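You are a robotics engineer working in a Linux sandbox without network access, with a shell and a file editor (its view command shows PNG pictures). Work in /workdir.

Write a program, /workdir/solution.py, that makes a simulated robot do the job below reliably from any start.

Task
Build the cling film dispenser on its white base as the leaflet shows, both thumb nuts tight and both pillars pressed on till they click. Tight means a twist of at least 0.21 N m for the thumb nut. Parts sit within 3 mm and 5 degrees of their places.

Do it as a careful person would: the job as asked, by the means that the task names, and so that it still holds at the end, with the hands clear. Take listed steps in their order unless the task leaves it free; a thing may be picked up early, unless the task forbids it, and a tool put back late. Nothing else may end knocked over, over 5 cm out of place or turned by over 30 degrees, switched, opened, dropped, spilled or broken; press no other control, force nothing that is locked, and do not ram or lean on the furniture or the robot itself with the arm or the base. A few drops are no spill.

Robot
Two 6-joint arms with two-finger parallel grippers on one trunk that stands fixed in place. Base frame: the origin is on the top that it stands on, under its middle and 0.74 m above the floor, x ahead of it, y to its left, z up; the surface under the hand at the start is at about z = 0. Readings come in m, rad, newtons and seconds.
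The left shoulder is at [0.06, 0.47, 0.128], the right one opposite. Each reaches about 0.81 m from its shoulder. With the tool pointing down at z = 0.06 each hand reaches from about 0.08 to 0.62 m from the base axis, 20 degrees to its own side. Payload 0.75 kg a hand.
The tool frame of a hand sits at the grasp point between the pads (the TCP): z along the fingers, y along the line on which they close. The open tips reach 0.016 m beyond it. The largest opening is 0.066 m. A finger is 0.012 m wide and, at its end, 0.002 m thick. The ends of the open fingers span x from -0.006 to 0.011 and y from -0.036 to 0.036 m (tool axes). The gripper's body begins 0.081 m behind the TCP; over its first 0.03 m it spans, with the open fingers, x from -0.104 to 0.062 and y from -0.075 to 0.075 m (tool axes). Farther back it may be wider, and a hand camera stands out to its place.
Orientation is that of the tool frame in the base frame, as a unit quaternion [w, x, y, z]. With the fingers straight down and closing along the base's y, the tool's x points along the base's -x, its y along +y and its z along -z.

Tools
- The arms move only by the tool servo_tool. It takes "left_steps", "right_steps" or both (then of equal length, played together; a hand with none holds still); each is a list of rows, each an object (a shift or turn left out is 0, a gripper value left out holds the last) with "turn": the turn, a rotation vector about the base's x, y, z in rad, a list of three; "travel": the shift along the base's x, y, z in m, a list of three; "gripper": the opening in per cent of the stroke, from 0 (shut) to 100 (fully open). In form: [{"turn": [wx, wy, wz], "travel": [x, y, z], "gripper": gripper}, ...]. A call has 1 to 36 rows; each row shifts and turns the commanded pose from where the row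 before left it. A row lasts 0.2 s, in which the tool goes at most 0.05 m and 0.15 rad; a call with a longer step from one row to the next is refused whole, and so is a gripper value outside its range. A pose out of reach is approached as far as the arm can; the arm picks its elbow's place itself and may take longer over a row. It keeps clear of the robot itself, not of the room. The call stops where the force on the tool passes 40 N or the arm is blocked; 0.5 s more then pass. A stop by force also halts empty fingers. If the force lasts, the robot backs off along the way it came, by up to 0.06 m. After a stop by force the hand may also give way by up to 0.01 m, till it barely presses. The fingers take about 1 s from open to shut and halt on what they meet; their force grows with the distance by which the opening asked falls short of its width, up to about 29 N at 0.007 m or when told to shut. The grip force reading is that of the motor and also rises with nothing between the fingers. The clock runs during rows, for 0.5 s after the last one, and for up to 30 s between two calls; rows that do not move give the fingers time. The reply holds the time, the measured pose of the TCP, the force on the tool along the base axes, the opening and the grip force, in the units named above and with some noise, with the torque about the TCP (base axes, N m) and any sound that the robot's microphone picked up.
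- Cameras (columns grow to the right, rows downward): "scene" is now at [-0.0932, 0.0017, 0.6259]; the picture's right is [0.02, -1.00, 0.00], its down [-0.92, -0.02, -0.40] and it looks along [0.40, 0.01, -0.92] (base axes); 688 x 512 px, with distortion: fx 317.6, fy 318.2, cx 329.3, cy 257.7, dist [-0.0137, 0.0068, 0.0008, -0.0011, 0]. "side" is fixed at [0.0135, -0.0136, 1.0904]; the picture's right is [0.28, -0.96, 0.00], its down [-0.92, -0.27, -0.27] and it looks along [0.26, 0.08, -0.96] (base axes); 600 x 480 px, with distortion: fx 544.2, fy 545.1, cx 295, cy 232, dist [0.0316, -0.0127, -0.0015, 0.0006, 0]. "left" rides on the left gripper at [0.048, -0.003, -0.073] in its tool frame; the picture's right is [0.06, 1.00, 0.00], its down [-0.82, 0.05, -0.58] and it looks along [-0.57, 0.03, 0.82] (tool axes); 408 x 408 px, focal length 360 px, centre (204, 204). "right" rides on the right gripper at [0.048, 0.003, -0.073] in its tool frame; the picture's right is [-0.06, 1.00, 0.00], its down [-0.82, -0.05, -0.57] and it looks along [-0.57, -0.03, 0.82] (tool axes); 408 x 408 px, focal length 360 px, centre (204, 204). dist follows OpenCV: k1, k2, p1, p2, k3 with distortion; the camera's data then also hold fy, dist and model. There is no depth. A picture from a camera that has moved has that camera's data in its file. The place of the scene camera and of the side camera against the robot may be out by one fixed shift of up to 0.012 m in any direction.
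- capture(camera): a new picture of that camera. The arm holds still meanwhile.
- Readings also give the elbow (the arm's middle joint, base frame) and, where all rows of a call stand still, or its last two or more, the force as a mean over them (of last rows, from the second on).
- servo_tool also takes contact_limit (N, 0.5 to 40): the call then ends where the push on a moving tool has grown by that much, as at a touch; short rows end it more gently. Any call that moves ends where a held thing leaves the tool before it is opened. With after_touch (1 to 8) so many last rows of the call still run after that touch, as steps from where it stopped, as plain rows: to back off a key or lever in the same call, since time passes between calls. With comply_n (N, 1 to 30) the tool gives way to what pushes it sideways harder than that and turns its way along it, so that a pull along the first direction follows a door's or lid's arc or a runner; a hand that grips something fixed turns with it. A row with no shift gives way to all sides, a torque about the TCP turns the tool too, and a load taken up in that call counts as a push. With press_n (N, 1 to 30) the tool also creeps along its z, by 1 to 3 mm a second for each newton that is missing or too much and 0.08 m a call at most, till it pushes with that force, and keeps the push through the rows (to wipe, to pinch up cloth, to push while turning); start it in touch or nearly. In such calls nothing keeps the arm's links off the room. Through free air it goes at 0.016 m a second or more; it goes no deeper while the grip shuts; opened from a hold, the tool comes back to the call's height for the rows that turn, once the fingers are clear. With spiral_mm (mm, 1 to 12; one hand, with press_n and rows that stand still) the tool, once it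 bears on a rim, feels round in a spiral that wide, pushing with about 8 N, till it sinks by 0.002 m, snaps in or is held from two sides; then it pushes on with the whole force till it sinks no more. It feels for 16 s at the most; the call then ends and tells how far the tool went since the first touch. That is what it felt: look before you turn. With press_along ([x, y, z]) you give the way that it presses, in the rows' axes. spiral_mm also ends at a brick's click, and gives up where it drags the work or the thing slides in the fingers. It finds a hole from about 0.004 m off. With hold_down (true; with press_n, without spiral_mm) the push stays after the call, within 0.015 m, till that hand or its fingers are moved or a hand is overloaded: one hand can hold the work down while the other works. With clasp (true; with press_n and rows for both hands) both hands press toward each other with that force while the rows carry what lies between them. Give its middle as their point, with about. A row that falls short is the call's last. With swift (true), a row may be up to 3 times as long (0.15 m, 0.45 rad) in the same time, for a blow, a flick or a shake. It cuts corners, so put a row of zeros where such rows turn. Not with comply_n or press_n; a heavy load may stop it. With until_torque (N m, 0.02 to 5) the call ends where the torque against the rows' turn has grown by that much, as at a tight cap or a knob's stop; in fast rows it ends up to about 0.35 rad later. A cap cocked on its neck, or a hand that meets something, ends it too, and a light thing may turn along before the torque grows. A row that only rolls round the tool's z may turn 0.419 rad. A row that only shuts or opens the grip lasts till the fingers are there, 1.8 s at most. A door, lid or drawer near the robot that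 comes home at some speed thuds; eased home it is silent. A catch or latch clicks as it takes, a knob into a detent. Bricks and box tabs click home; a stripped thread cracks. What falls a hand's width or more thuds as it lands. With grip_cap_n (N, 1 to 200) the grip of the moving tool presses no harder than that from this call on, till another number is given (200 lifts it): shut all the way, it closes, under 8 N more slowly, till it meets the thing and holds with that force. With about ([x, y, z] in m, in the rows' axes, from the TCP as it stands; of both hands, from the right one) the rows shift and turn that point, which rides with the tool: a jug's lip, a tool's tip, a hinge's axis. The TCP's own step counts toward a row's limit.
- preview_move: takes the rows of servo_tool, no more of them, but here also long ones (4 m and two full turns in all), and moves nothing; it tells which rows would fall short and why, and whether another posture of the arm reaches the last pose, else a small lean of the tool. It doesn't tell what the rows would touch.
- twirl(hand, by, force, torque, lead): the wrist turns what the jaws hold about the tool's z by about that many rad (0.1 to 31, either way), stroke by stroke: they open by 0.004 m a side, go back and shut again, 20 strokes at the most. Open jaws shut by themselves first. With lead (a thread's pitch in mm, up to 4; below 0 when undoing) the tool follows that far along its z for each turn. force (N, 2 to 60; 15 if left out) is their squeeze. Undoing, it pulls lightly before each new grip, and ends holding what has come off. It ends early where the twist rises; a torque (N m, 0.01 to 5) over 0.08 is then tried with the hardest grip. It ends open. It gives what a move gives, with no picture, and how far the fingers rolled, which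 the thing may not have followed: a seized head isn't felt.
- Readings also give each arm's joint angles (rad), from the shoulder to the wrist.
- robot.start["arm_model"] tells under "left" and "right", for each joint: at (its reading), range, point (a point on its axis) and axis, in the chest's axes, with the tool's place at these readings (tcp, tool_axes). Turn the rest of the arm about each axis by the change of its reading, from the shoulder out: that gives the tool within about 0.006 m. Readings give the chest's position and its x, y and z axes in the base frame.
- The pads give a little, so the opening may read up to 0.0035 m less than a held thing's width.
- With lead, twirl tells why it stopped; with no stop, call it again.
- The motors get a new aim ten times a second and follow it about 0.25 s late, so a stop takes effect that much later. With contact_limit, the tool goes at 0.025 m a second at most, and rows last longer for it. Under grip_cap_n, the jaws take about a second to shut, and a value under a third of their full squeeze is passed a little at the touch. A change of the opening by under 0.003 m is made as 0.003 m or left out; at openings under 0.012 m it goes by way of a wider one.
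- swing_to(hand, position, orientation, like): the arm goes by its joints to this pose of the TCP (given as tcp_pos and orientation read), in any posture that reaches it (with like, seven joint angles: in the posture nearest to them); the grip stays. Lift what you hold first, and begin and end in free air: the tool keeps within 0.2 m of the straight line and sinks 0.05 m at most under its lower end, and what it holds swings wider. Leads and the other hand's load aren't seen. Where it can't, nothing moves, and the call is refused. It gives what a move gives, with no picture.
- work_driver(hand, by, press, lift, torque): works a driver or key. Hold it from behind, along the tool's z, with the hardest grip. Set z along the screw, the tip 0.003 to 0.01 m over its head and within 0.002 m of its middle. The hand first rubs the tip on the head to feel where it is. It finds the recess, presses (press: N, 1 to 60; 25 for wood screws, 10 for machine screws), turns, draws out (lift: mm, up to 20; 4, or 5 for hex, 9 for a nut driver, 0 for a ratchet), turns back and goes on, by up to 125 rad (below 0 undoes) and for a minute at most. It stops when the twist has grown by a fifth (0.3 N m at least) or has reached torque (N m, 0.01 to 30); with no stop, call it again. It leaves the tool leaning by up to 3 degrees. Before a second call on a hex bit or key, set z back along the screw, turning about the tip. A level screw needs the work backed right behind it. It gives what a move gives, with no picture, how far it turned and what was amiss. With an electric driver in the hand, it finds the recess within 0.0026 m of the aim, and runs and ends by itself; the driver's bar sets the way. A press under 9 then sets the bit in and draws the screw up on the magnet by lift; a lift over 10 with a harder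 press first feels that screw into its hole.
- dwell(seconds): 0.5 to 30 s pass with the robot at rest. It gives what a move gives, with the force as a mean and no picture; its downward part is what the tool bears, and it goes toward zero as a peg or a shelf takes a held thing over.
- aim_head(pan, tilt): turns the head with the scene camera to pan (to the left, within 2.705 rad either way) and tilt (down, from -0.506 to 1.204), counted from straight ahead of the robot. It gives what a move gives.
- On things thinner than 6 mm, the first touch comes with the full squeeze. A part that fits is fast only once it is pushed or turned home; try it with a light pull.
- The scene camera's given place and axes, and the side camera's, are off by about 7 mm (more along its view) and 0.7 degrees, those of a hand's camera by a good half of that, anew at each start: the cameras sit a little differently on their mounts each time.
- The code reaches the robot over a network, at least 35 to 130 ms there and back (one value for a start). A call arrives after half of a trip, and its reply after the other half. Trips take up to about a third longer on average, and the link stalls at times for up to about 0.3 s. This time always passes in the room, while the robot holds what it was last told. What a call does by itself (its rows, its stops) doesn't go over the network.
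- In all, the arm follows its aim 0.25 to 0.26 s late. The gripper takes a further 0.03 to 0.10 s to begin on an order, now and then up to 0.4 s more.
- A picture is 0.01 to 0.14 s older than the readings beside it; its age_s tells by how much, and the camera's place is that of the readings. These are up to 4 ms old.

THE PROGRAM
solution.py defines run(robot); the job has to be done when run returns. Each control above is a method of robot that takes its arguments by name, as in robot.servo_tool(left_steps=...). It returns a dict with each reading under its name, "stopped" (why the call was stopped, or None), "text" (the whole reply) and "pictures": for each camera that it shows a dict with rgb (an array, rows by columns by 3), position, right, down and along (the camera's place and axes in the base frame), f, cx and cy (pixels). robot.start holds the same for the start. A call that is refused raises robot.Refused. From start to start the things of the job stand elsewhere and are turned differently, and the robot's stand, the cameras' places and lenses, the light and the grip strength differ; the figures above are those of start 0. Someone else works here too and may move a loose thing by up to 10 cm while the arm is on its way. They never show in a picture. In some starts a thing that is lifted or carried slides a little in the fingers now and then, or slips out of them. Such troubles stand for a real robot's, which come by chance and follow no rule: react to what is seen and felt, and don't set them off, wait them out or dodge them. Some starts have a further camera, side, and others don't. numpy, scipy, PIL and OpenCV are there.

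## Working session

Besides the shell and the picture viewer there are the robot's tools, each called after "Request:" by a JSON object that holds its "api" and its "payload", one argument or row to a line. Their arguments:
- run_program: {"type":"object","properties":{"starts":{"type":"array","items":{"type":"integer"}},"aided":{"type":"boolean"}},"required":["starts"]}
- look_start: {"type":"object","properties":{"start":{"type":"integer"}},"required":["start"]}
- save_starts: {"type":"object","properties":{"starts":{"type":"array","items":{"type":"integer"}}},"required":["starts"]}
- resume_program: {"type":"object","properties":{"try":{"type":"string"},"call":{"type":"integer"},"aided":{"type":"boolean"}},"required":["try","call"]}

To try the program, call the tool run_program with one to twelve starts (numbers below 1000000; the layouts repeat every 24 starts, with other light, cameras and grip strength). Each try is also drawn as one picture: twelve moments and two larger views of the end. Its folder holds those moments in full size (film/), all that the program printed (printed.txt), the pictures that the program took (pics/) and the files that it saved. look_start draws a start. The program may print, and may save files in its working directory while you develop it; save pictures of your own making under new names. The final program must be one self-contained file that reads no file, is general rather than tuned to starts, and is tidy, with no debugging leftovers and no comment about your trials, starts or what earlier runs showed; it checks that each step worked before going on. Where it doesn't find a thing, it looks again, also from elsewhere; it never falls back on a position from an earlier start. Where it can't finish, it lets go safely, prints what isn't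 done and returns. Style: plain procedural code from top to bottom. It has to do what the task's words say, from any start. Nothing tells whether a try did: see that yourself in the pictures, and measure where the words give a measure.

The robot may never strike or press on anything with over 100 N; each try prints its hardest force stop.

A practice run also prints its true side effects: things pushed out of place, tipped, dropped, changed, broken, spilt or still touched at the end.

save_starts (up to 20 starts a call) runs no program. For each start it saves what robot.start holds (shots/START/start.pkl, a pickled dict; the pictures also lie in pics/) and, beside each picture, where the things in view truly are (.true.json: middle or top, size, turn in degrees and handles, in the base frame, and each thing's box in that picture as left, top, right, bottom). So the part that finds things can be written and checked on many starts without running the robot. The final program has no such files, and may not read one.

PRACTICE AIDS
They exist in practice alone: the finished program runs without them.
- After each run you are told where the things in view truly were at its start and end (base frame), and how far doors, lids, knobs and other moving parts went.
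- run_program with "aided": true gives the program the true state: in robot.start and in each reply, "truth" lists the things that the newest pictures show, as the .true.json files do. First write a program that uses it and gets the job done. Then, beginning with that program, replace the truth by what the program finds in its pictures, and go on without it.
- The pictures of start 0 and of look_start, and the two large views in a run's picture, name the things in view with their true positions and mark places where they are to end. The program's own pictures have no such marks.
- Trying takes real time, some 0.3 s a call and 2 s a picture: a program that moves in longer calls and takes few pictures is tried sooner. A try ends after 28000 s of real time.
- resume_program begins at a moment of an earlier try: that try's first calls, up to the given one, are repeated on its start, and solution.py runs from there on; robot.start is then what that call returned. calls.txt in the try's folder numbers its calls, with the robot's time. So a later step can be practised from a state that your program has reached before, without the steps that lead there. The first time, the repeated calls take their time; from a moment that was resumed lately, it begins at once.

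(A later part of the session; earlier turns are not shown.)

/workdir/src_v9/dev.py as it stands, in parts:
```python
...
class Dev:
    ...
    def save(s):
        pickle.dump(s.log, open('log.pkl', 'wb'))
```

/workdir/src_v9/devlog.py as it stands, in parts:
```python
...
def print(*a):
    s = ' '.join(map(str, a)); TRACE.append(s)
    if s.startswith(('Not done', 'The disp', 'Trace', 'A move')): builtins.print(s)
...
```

Request:
{"api": "run_program", "payload": {
  "starts": [127,128,129,130,131,132,133,134,135,136,137,138]
}}

```text
start 127: the program ran to its end; ended at 1663 s after 792 calls; force stops 0; side effects: none; picture: runs/033_start127/film.png
truly, at the start (base frame, m): side bracket middle [0.358, -0.218, 0.039], turned 93.0 degrees; side bracket middle [0.374, -0.347, 0.039], turned -109.0 degrees; cup ring middle [0.092, -0.23, 0.018], turned -83.0 degrees; roller middle [0.309, 0.435, 0.026], turned -121.0 degrees; guide rod middle [0.262, 0.464, 0.026], turned -121.0 degrees; roller middle [0.362, 0.403, 0.026], turned -121.0 degrees; guide rod middle [0.409, 0.375, 0.026], turned -121.0 degrees; narrow film roll middle [0.471, 0.338, 0.037], turned -121.0 degrees; thumb nut middle [0.237, -0.155, 0.01], turned -91.0 degrees; pillar middle [0.151, -0.105, 0.029], turned -90.0 degrees; thumb nut middle [0.217, -0.216, 0.01], turned -94.0 degrees; pillar middle [0.301, -0.147, 0.029], turned -107.0 degrees; leaflet middle [0.558, -0.029, 0.133], turned -90.0 degrees; roller rack middle [0.371, 0.398, 0.016], turned -121.0 degrees; ring stand middle [0.092, -0.23, 0.007], turned -83.0 degrees
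truly, at the end (base frame, m): side bracket middle [0.367, 0.172, 0.049], turned 90.0 degrees; side bracket middle [0.365, -0.074, 0.049], turned -90.0 degrees; cup ring middle [0.242, 0.051, 0.059], turned 90.0 degrees; roller middle [0.387, 0.05, 0.077], turned 90.0 degrees; guide rod middle [0.419, 0.05, 0.077], turned 90.0 degrees; roller middle [0.345, 0.05, 0.077], turned 90.0 degrees; guide rod middle [0.313, 0.049, 0.077], turned 90.0 degrees; narrow film roll middle [0.366, 0.049, 0.113], turned 90.0 degrees; thumb nut middle [0.366, 0.188, 0.026], turned -128.0 degrees; pillar middle [0.242, 0.118, 0.039], turned -72.0 degrees; thumb nut middle [0.366, -0.088, 0.026], turned -148.0 degrees; pillar middle [0.242, -0.018, 0.039], turned -93.0 degrees; roller rack middle [0.372, 0.398, 0.016], turned -121.0 degrees; ring stand middle [0.093, -0.233, 0.007], turned -84.0 degrees
Done: left side bracket
Done: right side bracket
Done: left thumb nut
Done: right thumb nut
Done: left pillar
Done: right pillar
Done: cup ring
Done: far roller
Done: near roller
Done: far rod
Done: near rod
Done: film roll
The dispenser is built.

start 128: the program ran to its end; ended at 1543 s after 723 calls; force stops 0; side effects: none; picture: runs/033_start128/film.png
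truly, at the start (base frame, m): side bracket middle [0.372, -0.191, 0.039], turned 76.0 degrees; side bracket middle [0.46, -0.336, 0.039], turned -61.0 degrees; cup ring middle [0.28, -0.402, 0.018], turned -126.0 degrees; roller middle [0.302, 0.381, 0.026], turned -108.0 degrees; guide rod middle [0.25, 0.398, 0.026], turned -108.0 degrees; roller middle [0.361, 0.362, 0.026], turned -108.0 degrees; guide rod middle [0.414, 0.346, 0.026], turned -108.0 degrees; narrow film roll middle [0.483, 0.324, 0.037], turned -108.0 degrees; thumb nut middle [0.208, -0.183, 0.01], turned -72.0 degrees; pillar middle [0.271, -0.193, 0.029], turned -91.0 degrees; thumb nut middle [0.09, -0.148, 0.01], turned -57.0 degrees; pillar middle [0.141, -0.23, 0.029], turned -72.0 degrees; leaflet middle [0.568, -0.045, 0.133], turned -91.0 degrees; roller rack middle [0.372, 0.359, 0.016], turned -108.0 degrees; ring stand middle [0.28, -0.402, 0.007], turned -126.0 degrees
truly, at the end (base frame, m): side bracket middle [0.367, 0.172, 0.049], turned 90.0 degrees; side bracket middle [0.366, -0.073, 0.049], turned -90.0 degrees; cup ring middle [0.242, 0.05, 0.059], turned 90.0 degrees; roller middle [0.388, 0.05, 0.077], turned -90.0 degrees; guide rod middle [0.314, 0.049, 0.077], turned -90.0 degrees; roller middle [0.346, 0.05, 0.077], turned -90.0 degrees; guide rod middle [0.42, 0.051, 0.077], turned -90.0 degrees; narrow film roll middle [0.367, 0.052, 0.113], turned -90.0 degrees; thumb nut middle [0.366, -0.088, 0.026], turned -92.0 degrees; pillar middle [0.242, -0.018, 0.039], turned -88.0 degrees; thumb nut middle [0.366, 0.188, 0.026], turned -30.0 degrees; pillar middle [0.242, 0.118, 0.039], turned -70.0 degrees; ring stand middle [0.28, -0.402, 0.007], turned -126.0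 degrees; roller rack middle [0.372, 0.359, 0.016], turned -107.0 degrees
Done: left side bracket
Done: right side bracket
Done: left thumb nut
Done: right thumb nut
Done: left pillar
Done: right pillar
Done: cup ring
Done: far roller
Done: near roller
Done: far rod
Done: near rod
Done: film roll
The dispenser is built.

start 129: the program ran to its end; ended at 1590 s after 748 calls; force stops 0; side effects: none; picture: runs/033_start129/film.png
truly, at the start (base frame, m): side bracket middle [0.365, -0.204, 0.039], turned 95.0 degrees; side bracket middle [0.498, -0.299, 0.039], turned -86.0 degrees; cup ring middle [0.24, -0.374, 0.018], turned -87.0 degrees; roller middle [0.291, 0.373, 0.026], turned -69.0 degrees; guide rod middle [0.24, 0.353, 0.026], turned -69.0 degrees; roller middle [0.349, 0.395, 0.026], turned -69.0 degrees; guide rod middle [0.4, 0.415, 0.026], turned -69.0 degrees; narrow film roll middle [0.468, 0.441, 0.037], turned -69.0 degrees; thumb nut middle [0.115, -0.126, 0.01], turned -61.0 degrees; pillar middle [0.134, -0.044, 0.029], turned -69.0 degrees; thumb nut middle [0.175, -0.214, 0.01], turned -74.0 degrees; pillar middle [0.248, -0.173, 0.029], turned -109.0 degrees; leaflet middle [0.56, -0.024, 0.133], turned -90.0 degrees; roller rack middle [0.359, 0.399, 0.016], turned -69.0 degrees; ring stand middle [0.24, -0.374, 0.007], turned -87.0 degrees
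truly, at the end (base frame, m): side bracket middle [0.367, 0.172, 0.049], turned 90.0 degrees; side bracket middle [0.365, -0.074, 0.049], turned -90.0 degrees; cup ring middle [0.241, 0.049, 0.059], turned -90.0 degrees; roller middle [0.387, 0.05, 0.077], turned -90.0 degrees; guide rod middle [0.313, 0.051, 0.077], turned -90.0 degrees; roller middle [0.345, 0.05, 0.077], turned -90.0 degrees; guide rod middle [0.419, 0.05, 0.077], turned -90.0 degrees; narrow film roll middle [0.366, 0.05, 0.113], turned -90.0 degrees; thumb nut middle [0.366, -0.088, 0.026], turned -86.0 degrees; pillar middle [0.242, 0.118, 0.039], turned -39.0 degrees; thumb nut middle [0.366, 0.188, 0.026], turned -68.0 degrees; pillar middle [0.242, -0.018, 0.039], turned -109.0 degrees; roller rack middle [0.36, 0.399, 0.016], turned -69.0 degrees; ring stand middle [0.24, -0.374, 0.007], turned -87.0 degrees
Done: left side bracket
Done: right side bracket
Done: left thumb nut
Done: right thumb nut
Done: left pillar
Done: right pillar
Done: cup ring
Done: far roller
Done: near roller
Done: far rod
Done: near rod
Done: film roll
The dispenser is built.

start 130: the program ran to its end; ended at 1536 s after 737 calls; force stops 0; side effects: none; picture: runs/033_start130/film.png
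truly, at the start (base frame, m): side bracket middle [0.362, -0.146, 0.039], turned 97.0 degrees; side bracket middle [0.471, -0.304, 0.039], turned -110.0 degrees; cup ring middle [0.169, -0.309, 0.018], turned -76.0 degrees; roller middle [0.339, 0.415, 0.026], turned -80.0 degrees; guide rod middle [0.285, 0.406, 0.026], turned -80.0 degrees; roller middle [0.401, 0.426, 0.026], turned -80.0 degrees; guide rod middle [0.455, 0.435, 0.026], turned -80.0 degrees; narrow film roll middle [0.526, 0.447, 0.037], turned -80.0 degrees; thumb nut middle [0.157, -0.113, 0.01], turned -97.0 degrees; pillar middle [0.139, -0.012, 0.029], turned -89.0 degrees; thumb nut middle [0.089, -0.113, 0.01], turned -60.0 degrees; pillar middle [0.249, -0.11, 0.029], turned -57.0 degrees; roller rack middle [0.411, 0.427, 0.016], turned -80.0 degrees; ring stand middle [0.169, -0.309, 0.007], turned -76.0 degrees
truly, at the end (base frame, m): side bracket middle [0.367, 0.223, 0.049], turned 90.0 degrees; side bracket middle [0.366, -0.023, 0.049], turned -90.0 degrees; cup ring middle [0.242, 0.1, 0.059], turned 90.0 degrees; roller middle [0.388, 0.101, 0.077], turned -90.0 degrees; guide rod middle [0.314, 0.1, 0.077], turned -90.0 degrees; roller middle [0.346, 0.101, 0.077], turned -90.0 degrees; guide rod middle [0.42, 0.101, 0.077], turned -90.0 degrees; narrow film roll middle [0.367, 0.101, 0.113], turned -90.0 degrees; thumb nut middle [0.366, 0.238, 0.026], turned -125.0 degrees; pillar middle [0.242, 0.168, 0.039], turned -61.0 degrees; thumb nut middle [0.366, -0.038, 0.026], turned -54.0 degrees; pillar middle [0.242, 0.032, 0.039], turned -44.0 degrees; roller rack middle [0.411, 0.427, 0.016], turned -80.0 degrees; ring stand middle [0.169, -0.309, 0.007], turned -76.0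 degrees
Done: left side bracket
Done: right side bracket
Done: left thumb nut
Done: right thumb nut
Done: left pillar
Done: right pillar
Done: cup ring
Done: far roller
Done: near roller
Done: far rod
Done: near rod
Done: film roll
The dispenser is built.

start 131: the program ran to its end; ended at 1524 s after 733 calls; force stops 0; side effects: none; picture: runs/033_start131/film.png
truly, at the start (base frame, m): side bracket middle [0.377, -0.198, 0.039], turned 73.0 degrees; side bracket middle [0.457, -0.356, 0.039], turned -99.0 degrees; cup ring middle [0.258, -0.388, 0.018], turned -76.0 degrees; roller middle [0.347, 0.35, 0.026], turned -73.0 degrees; guide rod middle [0.294, 0.334, 0.026], turned -73.0 degrees; roller middle [0.406, 0.368, 0.026], turned -73.0 degrees; guide rod middle [0.459, 0.385, 0.026], turned -73.0 degrees; narrow film roll middle [0.528, 0.406, 0.037], turned -73.0 degrees; thumb nut middle [0.093, -0.068, 0.01], turned -110.0 degrees; pillar middle [0.243, -0.167, 0.029], turned -87.0 degrees; thumb nut middle [0.1, -0.211, 0.01], turned -91.0 degrees; pillar middle [0.149, -0.173, 0.029], turned -123.0 degrees; leaflet middle [0.574, -0.035, 0.133], turned -92.0 degrees; roller rack middle [0.416, 0.372, 0.016], turned -73.0 degrees; ring stand middle [0.258, -0.388, 0.007], turned -76.0 degrees
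truly, at the end (base frame, m): side bracket middle [0.367, 0.173, 0.049], turned 90.0 degrees; side bracket middle [0.366, -0.072, 0.049], turned -90.0 degrees; cup ring middle [0.242, 0.051, 0.059], turned -90.0 degrees; roller middle [0.388, 0.05, 0.077], turned -90.0 degrees; guide rod middle [0.314, 0.051, 0.077], turned -90.0 degrees; roller middle [0.346, 0.049, 0.077], turned -90.0 degrees; guide rod middle [0.42, 0.049, 0.077], turned -90.0 degrees; narrow film roll middle [0.367, 0.05, 0.113], turned -90.0 degrees; thumb nut middle [0.366, 0.188, 0.026], turned -50.0 degrees; pillar middle [0.242, -0.018, 0.039], turned -87.0 degrees; thumb nut middle [0.366, -0.088, 0.026], turned -101.0 degrees; pillar middle [0.242, 0.118, 0.039], turned -120.0 degrees; ring stand middle [0.258, -0.388, 0.007], turned -76.0 degrees; roller rack middle [0.417, 0.372, 0.016], turned -73.0 degrees
Done: left side bracket
Done: right side bracket
Done: left thumb nut
Done: right thumb nut
Done: left pillar
Done: right pillar
Done: cup ring
Done: far roller
Done: near roller
Done: far rod
Done: near rod
Done: film roll
The dispenser is built.

start 132: the program ran to its end; ended at 1560 s after 735 calls; force stops 0; side effects: none; picture: runs/033_start132/film.png
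truly, at the start (base frame, m): side bracket middle [0.377, -0.276, 0.039], turned 91.0 degrees; side bracket middle [0.441, -0.392, 0.039], turned -64.0 degrees; cup ring middle [0.244, -0.447, 0.018], turned -123.0 degrees; roller middle [0.244, 0.3, 0.026], turned -73.0 degrees; guide rod middle [0.192, 0.284, 0.026], turned -73.0 degrees; roller middle [0.303, 0.319, 0.026], turned -73.0 degrees; guide rod middle [0.356, 0.335, 0.026], turned -73.0 degrees; narrow film roll middle [0.425, 0.357, 0.037], turned -73.0 degrees; thumb nut middle [0.268, -0.265, 0.01], turned -119.0 degrees; pillar middle [0.245, -0.2, 0.029], turned -120.0 degrees; thumb nut middle [0.209, -0.265, 0.01], turned -92.0 degrees; pillar middle [0.156, -0.176, 0.029], turned -72.0 degrees; roller rack middle [0.314, 0.322, 0.016], turned -73.0 degrees; leaflet middle [0.573, -0.072, 0.133], turned -94.0 degrees; ring stand middle [0.244, -0.447, 0.007], turned -123.0 degrees
truly, at the end (base frame, m): side bracket middle [0.366, 0.123, 0.049], turned 90.0 degrees; side bracket middle [0.365, -0.122, 0.049], turned -90.0 degrees; cup ring middle [0.243, 0.001, 0.059], turned 90.0 degrees; roller middle [0.387, 0.0, 0.077], turned -90.0 degrees; guide rod middle [0.313, 0.0, 0.077], turned -90.0 degrees; roller middle [0.345, 0.001, 0.077], turned -90.0 degrees; guide rod middle [0.419, 0.0, 0.077], turned -90.0 degrees; narrow film roll middle [0.366, -0.001, 0.113], turned -90.0 degrees; thumb nut middle [0.366, -0.138, 0.026], turned -152.0 degrees; pillar middle [0.242, 0.068, 0.039], turned -104.0 degrees; thumb nut middle [0.366, 0.138, 0.026], turned -79.0 degrees; pillar middle [0.242, -0.068, 0.039], turned -71.0 degrees; ring stand middle [0.244, -0.447, 0.007], turned -123.0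 degrees; roller rack middle [0.313, 0.322, 0.016], turned -73.0 degrees
Done: left side bracket
Done: right side bracket
Done: left thumb nut
Done: right thumb nut
Done: left pillar
Done: right pillar
Done: cup ring
Done: far roller
Done: near roller
Done: far rod
Done: near rod
Done: film roll
The dispenser is built.

start 133: the program ran to its end; ended at 1591 s after 765 calls; force stops 0; side effects: none; picture: runs/033_start133/film.png
truly, at the start (base frame, m): side bracket middle [0.369, -0.222, 0.039], turned 83.0 degrees; side bracket middle [0.419, -0.335, 0.039], turned -95.0 degrees; cup ring middle [0.229, -0.366, 0.018], turned -86.0 degrees; roller middle [0.312, 0.418, 0.026], turned -117.0 degrees; guide rod middle [0.263, 0.443, 0.026], turned -117.0 degrees; roller middle [0.367, 0.39, 0.026], turned -117.0 degrees; guide rod middle [0.416, 0.364, 0.026], turned -117.0 degrees; narrow film roll middle [0.48, 0.331, 0.037], turned -117.0 degrees; thumb nut middle [0.156, -0.188, 0.01], turned -84.0 degrees; pillar middle [0.255, -0.169, 0.029], turned -105.0 degrees; thumb nut middle [0.195, -0.243, 0.01], turned -100.0 degrees; pillar middle [0.143, -0.114, 0.029], turned -95.0 degrees; leaflet middle [0.559, 0.001, 0.133], turned -90.0 degrees; roller rack middle [0.376, 0.385, 0.016], turned -117.0 degrees; ring stand middle [0.229, -0.366, 0.007], turned -86.0 degrees
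truly, at the end (base frame, m): side bracket middle [0.367, 0.173, 0.049], turned 90.0 degrees; side bracket middle [0.366, -0.073, 0.049], turned -90.0 degrees; cup ring middle [0.242, 0.05, 0.059], turned 90.0 degrees; roller middle [0.388, 0.049, 0.077], turned 90.0 degrees; guide rod middle [0.314, 0.05, 0.077], turned 90.0 degrees; roller middle [0.346, 0.051, 0.077], turned 90.0 degrees; guide rod middle [0.42, 0.049, 0.077], turned 90.0 degrees; narrow film roll middle [0.367, 0.05, 0.113], turned 90.0 degrees; thumb nut middle [0.366, 0.188, 0.026], turned -91.0 degrees; pillar middle [0.242, -0.018, 0.039], turned -107.0 degrees; thumb nut middle [0.366, -0.088, 0.026], turned -101.0 degrees; pillar middle [0.242, 0.118, 0.039], turned -68.0 degrees; ring stand middle [0.229, -0.366, 0.007], turned -86.0 degrees; roller rack middle [0.377, 0.384, 0.016], turned -117.0 degrees
Done: left side bracket
Done: right side bracket
Done: left thumb nut
Done: right thumb nut
Done: left pillar
Done: right pillar
Done: cup ring
Done: far roller
Done: near roller
Done: far rod
Done: near rod
Done: film roll
The dispenser is built.

start 134: the program ran to its end; ended at 1530 s after 735 calls; force stops 0; side effects: none; picture: runs/033_start134/film.png
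truly, at the start (base frame, m): side bracket middle [0.361, -0.24, 0.039], turned 87.0 degrees; side bracket middle [0.507, -0.343, 0.039], turned -94.0 degrees; cup ring middle [0.301, -0.397, 0.018], turned -123.0 degrees; roller middle [0.37, 0.378, 0.026], turned -104.0 degrees; guide rod middle [0.317, 0.391, 0.026], turned -104.0 degrees; roller middle [0.43, 0.362, 0.026], turned -104.0 degrees; guide rod middle [0.483, 0.349, 0.026], turned -104.0 degrees; narrow film roll middle [0.554, 0.331, 0.037], turned -104.0 degrees; thumb nut middle [0.11, -0.147, 0.01], turned -67.0 degrees; pillar middle [0.305, -0.146, 0.029], turned -77.0 degrees; thumb nut middle [0.199, -0.22, 0.01], turned -125.0 degrees; pillar middle [0.345, -0.155, 0.029], turned -90.0 degrees; leaflet middle [0.572, -0.008, 0.133], turned -91.0 degrees; roller rack middle [0.441, 0.36, 0.016], turned -104.0 degrees; ring stand middle [0.301, -0.397, 0.007], turned -123.0 degrees
truly, at the end (base frame, m): side bracket middle [0.366, 0.173, 0.049], turned 90.0 degrees; side bracket middle [0.366, -0.073, 0.049], turned -90.0 degrees; cup ring middle [0.242, 0.049, 0.059], turned -90.0 degrees; roller middle [0.387, 0.05, 0.077], turned -90.0 degrees; guide rod middle [0.313, 0.051, 0.077], turned -90.0 degrees; roller middle [0.344, 0.05, 0.077], turned -90.0 degrees; guide rod middle [0.418, 0.05, 0.077], turned -90.0 degrees; narrow film roll middle [0.366, 0.051, 0.113], turned 90.0 degrees; thumb nut middle [0.366, 0.188, 0.026], turned -100.0 degrees; pillar middle [0.242, 0.118, 0.039], turned -14.0 degrees; thumb nut middle [0.366, -0.088, 0.026], turned -109.0 degrees; pillar middle [0.242, -0.018, 0.039], turned -61.0 degrees; ring stand middle [0.301, -0.397, 0.007], turned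 -123.0 degrees; roller rack middle [0.442, 0.359, 0.016], turned -104.0 degrees
Done: left side bracket
Done: right side bracket
Done: left thumb nut
Done: right thumb nut
Done: left pillar
Done: right pillar
Done: cup ring
Done: far roller
Done: near roller
Done: far rod
Done: near rod
Done: film roll
The dispenser is built.

start 135: the program ran to its end; ended at 1671 s after 798 calls; force stops 0; side effects: none; picture: runs/033_start135/film.png
truly, at the start (base frame, m): side bracket middle [0.364, -0.18, 0.039], turned 92.0 degrees; side bracket middle [0.424, -0.372, 0.039], turned -121.0 degrees; cup ring middle [0.239, -0.39, 0.018], turned -55.0 degrees; roller middle [0.315, 0.387, 0.026], turned -78.0 degrees; guide rod middle [0.261, 0.376, 0.026], turned -78.0 degrees; roller middle [0.375, 0.4, 0.026], turned -78.0 degrees; guide rod middle [0.429, 0.411, 0.026], turned -78.0 degrees; narrow film roll middle [0.5, 0.426, 0.037], turned -78.0 degrees; thumb nut middle [0.261, -0.241, 0.01], turned -107.0 degrees; pillar middle [0.15, -0.145, 0.029], turned -76.0 degrees; thumb nut middle [0.235, -0.156, 0.01], turned -66.0 degrees; pillar middle [0.141, -0.201, 0.029], turned -124.0 degrees; leaflet middle [0.572, 0.018, 0.133], turned -94.0 degrees; roller rack middle [0.386, 0.402, 0.016], turned -78.0 degrees; ring stand middle [0.239, -0.39, 0.007], turned -55.0 degrees
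truly, at the end (base frame, m): side bracket middle [0.367, 0.172, 0.049], turned 90.0 degrees; side bracket middle [0.366, -0.073, 0.049], turned -90.0 degrees; cup ring middle [0.241, 0.05, 0.059], turned 90.0 degrees; roller middle [0.388, 0.05, 0.077], turned -90.0 degrees; guide rod middle [0.313, 0.05, 0.077], turned -90.0 degrees; roller middle [0.345, 0.05, 0.077], turned -90.0 degrees; guide rod middle [0.419, 0.05, 0.077], turned -90.0 degrees; narrow film roll middle [0.366, 0.05, 0.113], turned -90.0 degrees; thumb nut middle [0.366, -0.088, 0.026], turned -107.0 degrees; pillar middle [0.242, -0.018, 0.039], turned -75.0 degrees; thumb nut middle [0.366, 0.188, 0.026], turned -51.0 degrees; pillar middle [0.242, 0.118, 0.039], turned -120.0 degrees; roller rack middle [0.385, 0.402, 0.016], turned -78.0 degrees; ring stand middle [0.239, -0.39, 0.007], turned -55.0 degrees
Done: left side bracket
Done: right side bracket
Done: left thumb nut
Done: right thumb nut
Done: left pillar
Done: right pillar
Done: cup ring
Done: far roller
Done: near roller
Done: far rod
Done: near rod
Done: film roll
The dispenser is built.

start 136: the program ran to its end; ended at 1667 s after 806 calls; force stops 0; side effects: none; picture: runs/033_start136/film.png
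truly, at the start (base frame, m): side bracket middle [0.378, -0.329, 0.039], turned 70.0 degrees; side bracket middle [0.411, -0.479, 0.039], turned -80.0 degrees; cup ring middle [0.25, -0.507, 0.018], turned -104.0 degrees; roller middle [0.214, 0.266, 0.026], turned -75.0 degrees; guide rod middle [0.161, 0.251, 0.026], turned -75.0 degrees; roller middle [0.273, 0.282, 0.026], turned -75.0 degrees; guide rod middle [0.326, 0.297, 0.026], turned -75.0 degrees; narrow film roll middle [0.396, 0.316, 0.037], turned -75.0 degrees; thumb nut middle [0.082, -0.178, 0.01], turned -88.0 degrees; pillar middle [0.252, -0.271, 0.029], turned -85.0 degrees; thumb nut middle [0.089, -0.285, 0.01], turned -58.0 degrees; pillar middle [0.135, -0.308, 0.029], turned -91.0 degrees; leaflet middle [0.574, -0.12, 0.133], turned -88.0 degrees; roller rack middle [0.284, 0.285, 0.016], turned -75.0 degrees; ring stand middle [0.25, -0.507, 0.007], turned -104.0 degrees
truly, at the end (base frame, m): side bracket middle [0.366, 0.073, 0.049], turned 90.0 degrees; side bracket middle [0.366, -0.173, 0.049], turned -90.0 degrees; cup ring middle [0.243, -0.05, 0.059], turned -90.0 degrees; roller middle [0.345, -0.05, 0.077], turned -90.0 degrees; guide rod middle [0.419, -0.05, 0.077], turned -90.0 degrees; roller middle [0.388, -0.049, 0.077], turned -90.0 degrees; guide rod middle [0.314, -0.05, 0.077], turned -90.0 degrees; narrow film roll middle [0.366, -0.05, 0.113], turned -90.0 degrees; thumb nut middle [0.366, 0.088, 0.026], turned -120.0 degrees; pillar middle [0.242, 0.018, 0.039], turned -58.0 degrees; thumb nut middle [0.366, -0.188, 0.026], turned -149.0 degrees; pillar middle [0.242, -0.118, 0.039], turned 180.0 degrees; ring stand middle [0.25, -0.507, 0.007], turned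 -104.0 degrees; roller rack middle [0.285, 0.286, 0.016], turned -75.0 degrees
Done: left side bracket
Done: right side bracket
Done: left thumb nut
Done: right thumb nut
Done: left pillar
Done: right pillar
Done: cup ring
Done: far roller
Done: near roller
Done: far rod
Done: near rod
Done: film roll
The dispenser is built.

start 137: the program ran to its end; ended at 1533 s after 707 calls; force stops 0; side effects: none; picture: runs/033_start137/film.png
truly, at the start (base frame, m): side bracket middle [0.367, -0.294, 0.039], turned 83.0 degrees; side bracket middle [0.426, -0.458, 0.039], turned -113.0 degrees; cup ring middle [0.246, -0.471, 0.018], turned -95.0 degrees; roller middle [0.192, 0.264, 0.026], turned -79.0 degrees; guide rod middle [0.138, 0.253, 0.026], turned -79.0 degrees; roller middle [0.253, 0.276, 0.026], turned -79.0 degrees; guide rod middle [0.307, 0.287, 0.026], turned -79.0 degrees; narrow film roll middle [0.377, 0.301, 0.037], turned -79.0 degrees; thumb nut middle [0.095, -0.225, 0.01], turned -110.0 degrees; pillar middle [0.268, -0.283, 0.029], turned -88.0 degrees; thumb nut middle [0.107, -0.28, 0.01], turned -81.0 degrees; pillar middle [0.244, -0.331, 0.029], turned -109.0 degrees; roller rack middle [0.263, 0.279, 0.016], turned -79.0 degrees; leaflet middle [0.579, -0.144, 0.133], turned -88.0 degrees; ring stand middle [0.246, -0.471, 0.007], turned -95.0 degrees
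truly, at the end (base frame, m): side bracket middle [0.366, 0.073, 0.049], turned 90.0 degrees; side bracket middle [0.367, -0.173, 0.049], turned -90.0 degrees; cup ring middle [0.243, -0.05, 0.059], turned -90.0 degrees; roller middle [0.388, -0.049, 0.077], turned -90.0 degrees; guide rod middle [0.314, -0.051, 0.077], turned -90.0 degrees; roller middle [0.346, -0.05, 0.077], turned -90.0 degrees; guide rod middle [0.419, -0.049, 0.077], turned -90.0 degrees; narrow film roll middle [0.367, -0.049, 0.113], turned -90.0 degrees; thumb nut middle [0.366, 0.088, 0.026], turned -129.0 degrees; pillar middle [0.242, 0.018, 0.039], turned -60.0 degrees; thumb nut middle [0.366, -0.188, 0.026], turned -85.0 degrees; pillar middle [0.242, -0.118, 0.039], turned -82.0 degrees; ring stand middle [0.246, -0.471, 0.007], turned -95.0 degrees; roller rack middle [0.264, 0.279, 0.016], turned -79.0 degrees
Done: left side bracket
Done: right side bracket
Done: left thumb nut
Done: right thumb nut
Done: left pillar
Done: right pillar
Done: cup ring
Done: far roller
Done: near roller
Done: far rod
Done: near rod
Done: film roll
The dispenser is built.

start 138: the program ran to its end; ended at 1469 s after 662 calls; force stops 0; side effects: none; picture: runs/033_start138/film.png
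truly, at the start (base frame, m): side bracket middle [0.376, -0.301, 0.039], turned 98.0 degrees; side bracket middle [0.456, -0.41, 0.039], turned -78.0 degrees; cup ring middle [0.293, -0.504, 0.018], turned -92.0 degrees; roller middle [0.245, 0.297, 0.026], turned -81.0 degrees; guide rod middle [0.19, 0.288, 0.026], turned -81.0 degrees; roller middle [0.306, 0.306, 0.026], turned -81.0 degrees; guide rod middle [0.36, 0.314, 0.026], turned -81.0 degrees; narrow film roll middle [0.432, 0.325, 0.037], turned -81.0 degrees; thumb nut middle [0.061, -0.137, 0.01], turned -63.0 degrees; pillar middle [0.271, -0.264, 0.029], turned -67.0 degrees; thumb nut middle [0.192, -0.327, 0.01], turned -102.0 degrees; pillar middle [0.258, -0.349, 0.029], turned -63.0 degrees; leaflet middle [0.584, -0.095, 0.133], turned -89.0 degrees; roller rack middle [0.317, 0.308, 0.016], turned -81.0 degrees; ring stand middle [0.293, -0.504, 0.007], turned -92.0 degrees
truly, at the end (base frame, m): side bracket middle [0.367, 0.073, 0.049], turned 90.0 degrees; side bracket middle [0.367, -0.173, 0.049], turned -90.0 degrees; cup ring middle [0.241, -0.051, 0.059], turned 90.0 degrees; roller middle [0.388, -0.05, 0.077], turned -90.0 degrees; guide rod middle [0.314, -0.05, 0.077], turned -90.0 degrees; roller middle [0.345, -0.049, 0.077], turned -90.0 degrees; guide rod middle [0.42, -0.051, 0.077], turned -90.0 degrees; narrow film roll middle [0.367, -0.051, 0.113], turned -90.0 degrees; thumb nut middle [0.366, 0.088, 0.026], turned -65.0 degrees; pillar middle [0.242, -0.118, 0.039], turned -51.0 degrees; thumb nut middle [0.366, -0.188, 0.026], turned -131.0 degrees; pillar middle [0.242, 0.018, 0.039], turned -18.0 degrees; ring stand middle [0.293, -0.504, 0.007], turned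 -92.0 degrees; roller rack middle [0.317, 0.308, 0.016], turned -81.0 degrees
Done: left side bracket
Done: right side bracket
Done: left thumb nut
Done: right thumb nut
Done: left pillar
Done: right pillar
Done: cup ring
Done: far roller
Done: near roller
Done: far rod
Done: near rod
Done: film roll
The dispenser is built.
```

```bash
cd /workdir && cmp solution.py runs/033_start127/solution.py && echo same-file; ls runs/033_start127; head -5 runs/033_start127/calls.txt | cut -c1-400; for d in runs/033_start*; do echo "$(basename $d) snap=$(grep -ci snap $d/calls.txt) thud=$(grep -ci thud $d/calls.txt) left=$(grep -ci 'left the tool' $d/calls.txt) torque=$(grep -ci 'torque grew' $d/calls.txt) lines=$(wc -l < $d/calls.txt) pics=$(ls $d/pics | grep -c png)"; done; cat runs/033_start*/calls.txt | sed 's/[-0-9.]\+/N/g' | cut -c1-120 | sort | uniq -c | sort -rn | head -20
```

```text
same-file
calls.txt
film
film.png
pics
printed.txt
solution.py
1 1.5 s swing_to
2 3.5 s swing_to
3 3.5 s capture
4 4.9 s capture
5 15.1 s servo_tool
033_start127 snap=0 thud=0 left=0 torque=0 lines=792 pics=121
033_start128 snap=0 thud=0 left=0 torque=0 lines=723 pics=106
033_start129 snap=0 thud=0 left=0 torque=0 lines=748 pics=113
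033_start130 snap=0 thud=0 left=0 torque=0 lines=737 pics=105
033_start131 snap=0 thud=0 left=0 torque=0 lines=733 pics=107
033_start132 snap=0 thud=0 left=0 torque=0 lines=735 pics=115
033_start133 snap=0 thud=0 left=0 torque=0 lines=765 pics=115
033_start134 snap=0 thud=0 left=0 torque=0 lines=735 pics=105
033_start135 snap=0 thud=0 left=0 torque=0 lines=798 pics=116
033_start136 snap=0 thud=0 left=0 torque=0 lines=806 pics=114
033_start137 snap=0 thud=0 left=0 torque=0 lines=707 pics=104
033_start138 snap=0 thud=0 left=0 torque=0 lines=662 pics=99
   7645 N N s servo_tool
   1272 N N s capture
     24 N N s swing_to
```

View /workdir/runs/033_start136/film.png

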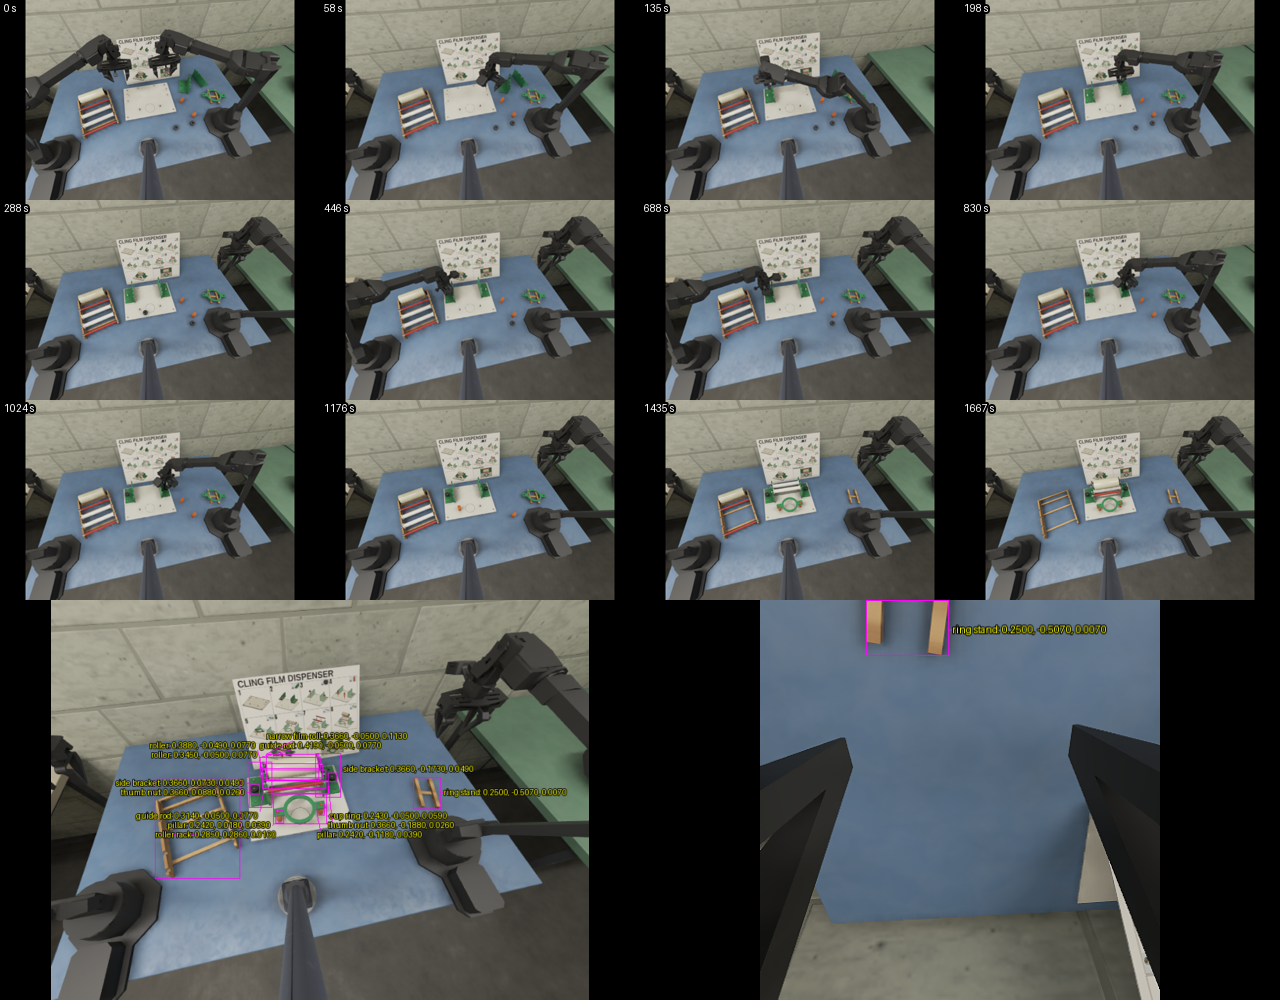

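```bash
cd /workdir && ls runs/033_start127/pics | head -8; for d in runs/033_start*; do echo "$(basename $d) scene=$(ls $d/pics | grep -c 'scene.png') $(ls $d/pics | grep png | sed 's/.*_//; s/.png//' | cut -c1 | tr -d '\n' | sed 's/s/ /g')"; done
```

```text
000_left.json
000_left.png
000_right.json
000_right.png
000_scene.json
000_scene.png
000_side.json
000_side.png
033_start127 scene=19 lr    lllllllllrrrrrrrr rrrr lll lllll lllll rrrrrr lllll rrrrr lllll rrrrr rr rrrrrr llllll llllll llllll llllll lllllll
033_start128 scene=16 lr    llllllllrrrrrrrr rrrr lllll rrrrr llllll rrrrr rrrrl rrrrr rrrrrr llllll llllll llllll llllll llllll
033_start129 scene=18 lr    lllllllllrrrrrrrrr rrrr lllll rrrrr l rrrr lllll rrrrr lllll rrrrr rrrrr llllll llllll llllll llllll llllll
033_start130 scene=16 lr    llllllllrrrrrrrr rrrr lllll rrrrr lllll rrrrr lllll rrrrr rrrrrr llllll llllll llllll llllll llllll
033_start131 scene=16 lr    llllllllrrrrrrrrr rrrr lllll rrrrr lllll rrrrr rrrrl rrrrr rrrrr llllll llllll llllll llllllll llllll
033_start132 scene=18 lr    lllllllllrrrrrrrrr rr rrrr lllll rrrrr rrrr lllll rrrrr rrrrl rrrrr rrrrr llllll llllll llllll llllll lllllll
033_start133 scene=17 lr    llllllllrrrrrrrr rrrr lllll rrrrr rrrr lllll rrrrr lllll rrrrr rrrrrr lllllllll lllllll llllll llllll lllllll
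033_start134 scene=16 lr    llllllllrrrrrrrr rrrr lllll rrrrr lllll rrrrr rrrrrl rrrrr rrrrr llllll llllll llllll llllll llllll
033_start135 scene=18 lr    llllllllrrrrrrrr rrrr lllll rrrrr rrrr lllll rrrrr rrrrl rrrrr rrrrr llllll llllll llllll llllll llllll llllll
033_start136 scene=17 lr    llllllllrrrrrrrr rrrrr rr rrrrr rrrr llllll rrrrr rrrrl rrrrr rrrrr llllll llllll llllllllllll llllll llllll
033_start137 scene=16 lr    llllllllrrrrrrrr rrrrr rrrrr rrrr lllll rrrrr rrrrl rrrrr rrrrr llllll llllll llllll llllll llllll
033_start138 scene=15 lr    llllllllrrrrrrrr rrrrr rrrrr lllll rrrrr rrrrl rrrrr rrrrr llllll llllll llllll llllll llllll
```

```bash
cd /workdir && python - <<'EOF'
import glob,os
from PIL import Image, ImageDraw
def groups(run):
    fs=sorted(glob.glob(f'runs/033_start{run}/pics/*.png'), key=lambda f:int(os.path.basename(f).split('_')[0]))
    fs=[f for f in fs if not os.path.basename(f).startswith('000')]
    G=[]
    for f in fs:
        if f.endswith('scene.png'): G.append([f])
        else: G[-1].append(f)
    return G
rows=[]
def row(run,k):
    G=groups(run); rows.append((run,[G[k][0]]+G[k][1:4]+[None]*(3-len(G[k][1:4]))+[G[k+1][0]]+G[k+1][1:2]))
for run in (127,129,132,136):
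    G=groups(run)
    for k,g in enumerate(G):
        if 2<=len(g)<=4: row(run,k)
W=250
im=Image.new('RGB',(W*6,W*len(rows)))
for r,(run,fs) in enumerate(rows):
    for c,f in enumerate(fs):
        if f is None: continue
        p=Image.open(f).convert('RGB')
        if f.endswith('scene.png'): p=p.crop((230,40,630,440))
        p=p.resize((W,W)); ImageDraw.Draw(p).text((3,3),f'{run} {os.path.basename(f)}',fill='yellow'); im.paste(p,(c*W,r*W))
im.save('v/final_check.png'); print(im.size)
G=groups(135); fs=[f for g in G[-6:] for f in (g[0],g[1],g[3],g[4],g[5],g[6])]
im=Image.new('RGB',(W*6,W*6))
for n,f in enumerate(fs):
    p=Image.open(f).convert('RGB')
    if f.endswith('scene.png'): p=p.crop((40,20,440,420))
    p=p.resize((W,W)); ImageDraw.Draw(p).text((3,3),os.path.basename(f),fill='yellow'); im.paste(p,(n%6*W,n//6*W))
im.save('v/final_check2.png')
EOF
```

```text
(1500, 1250)
```

View /workdir/v/final_check.png

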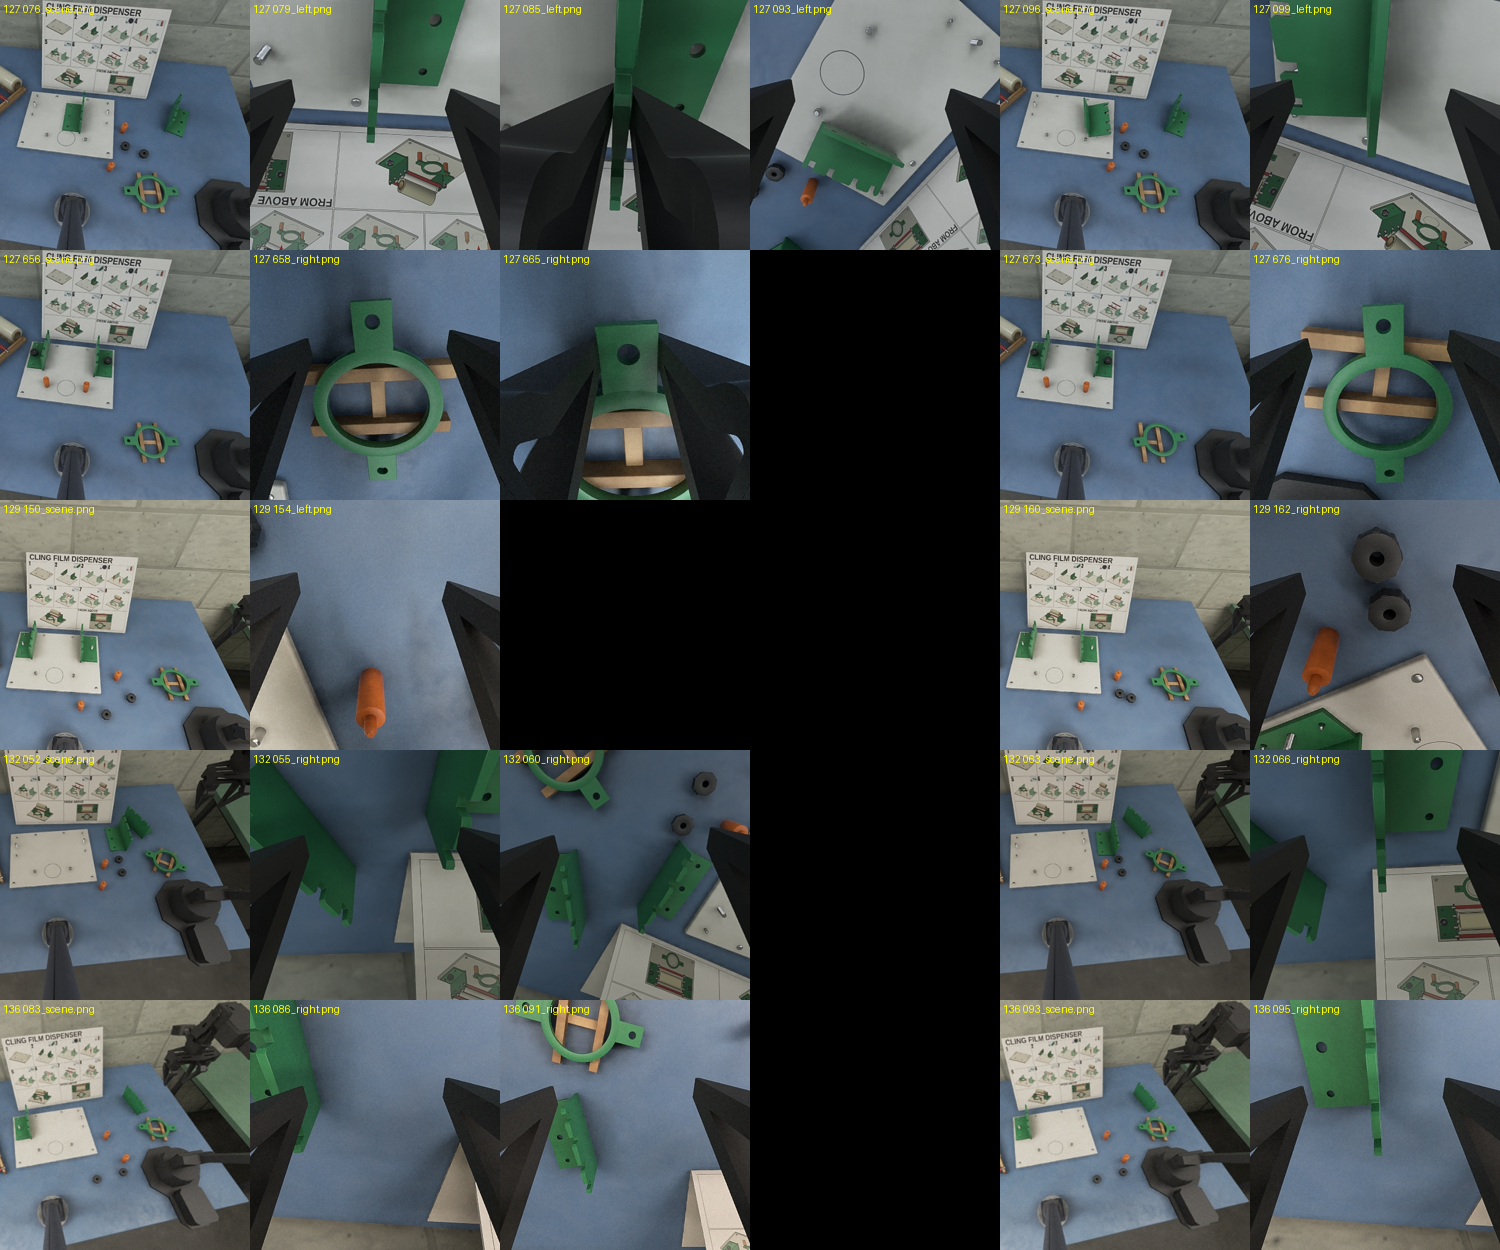

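View /workdir/v/final_check2.png

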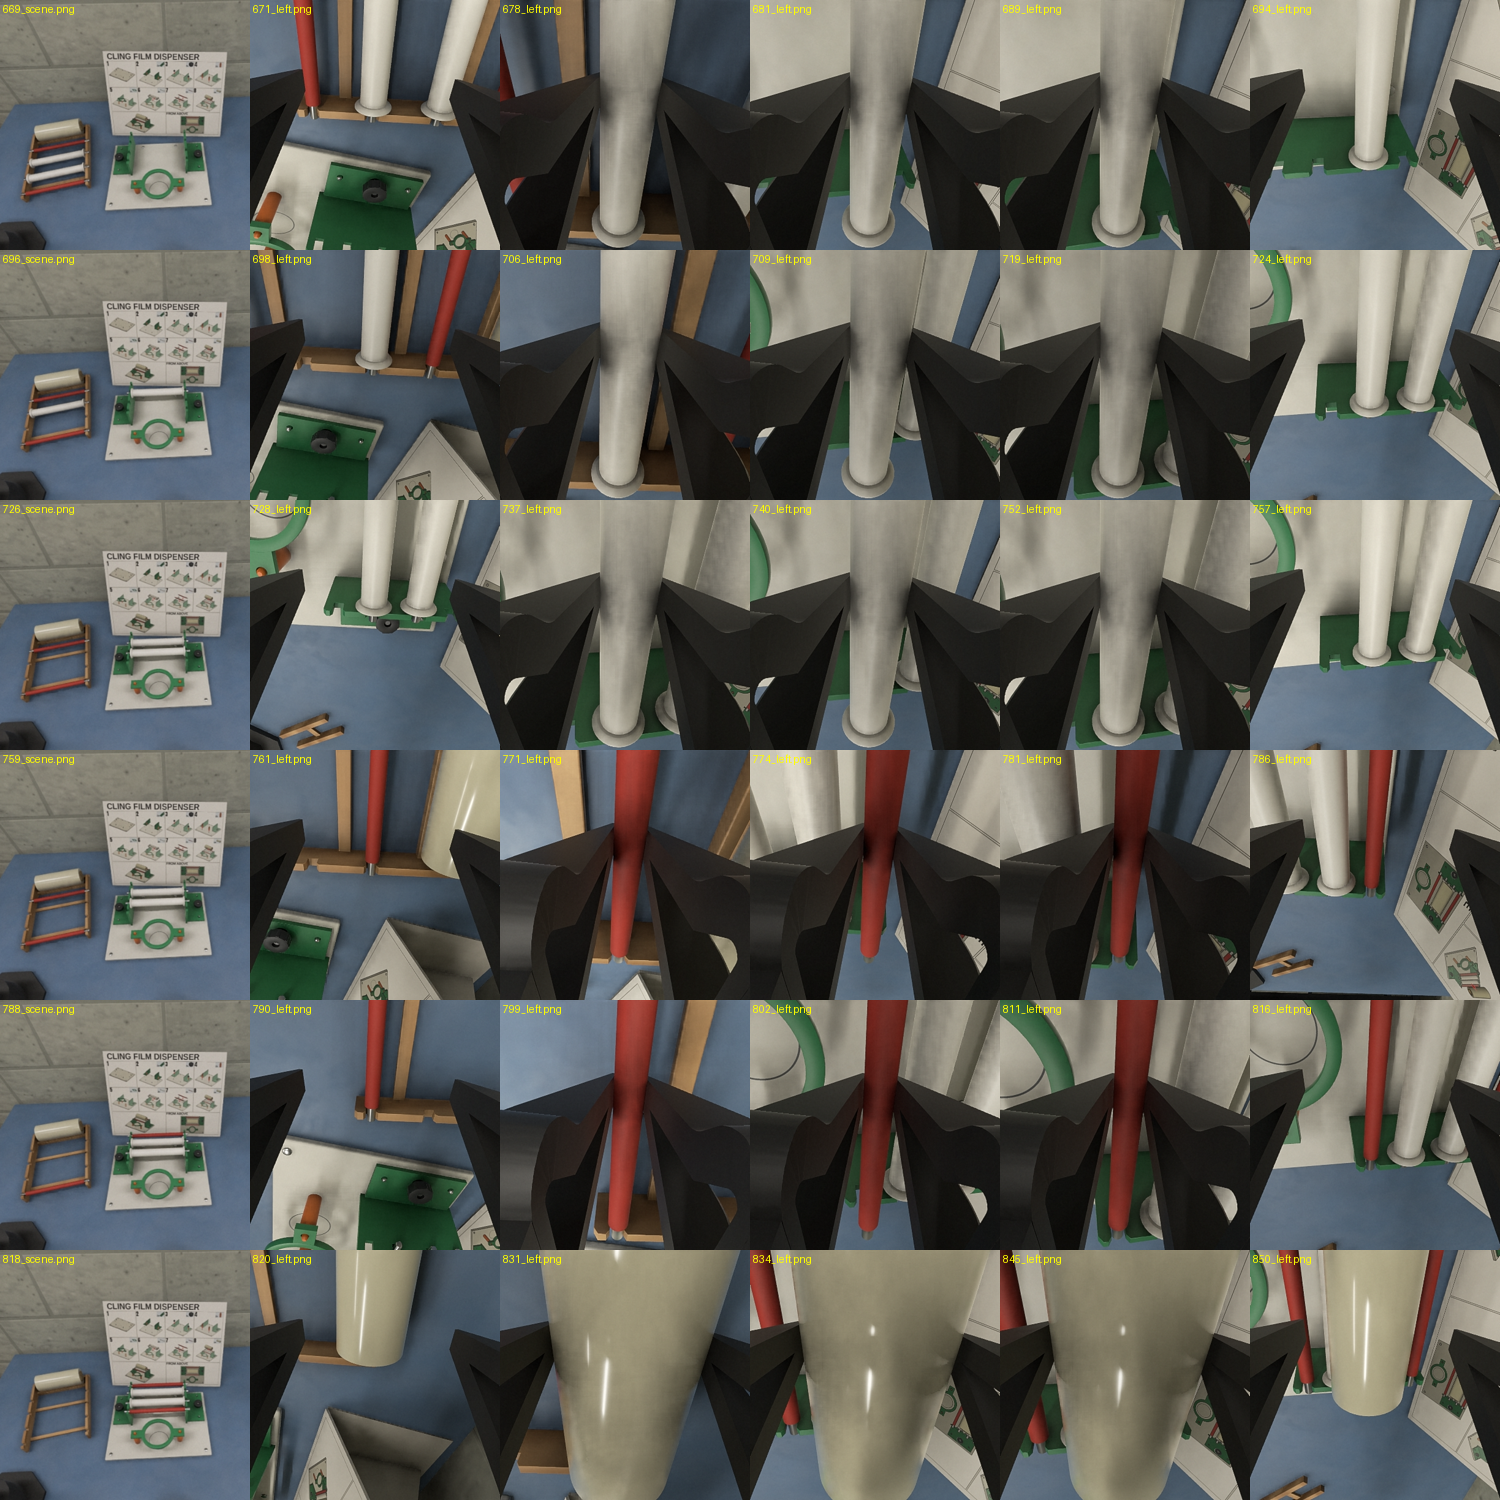

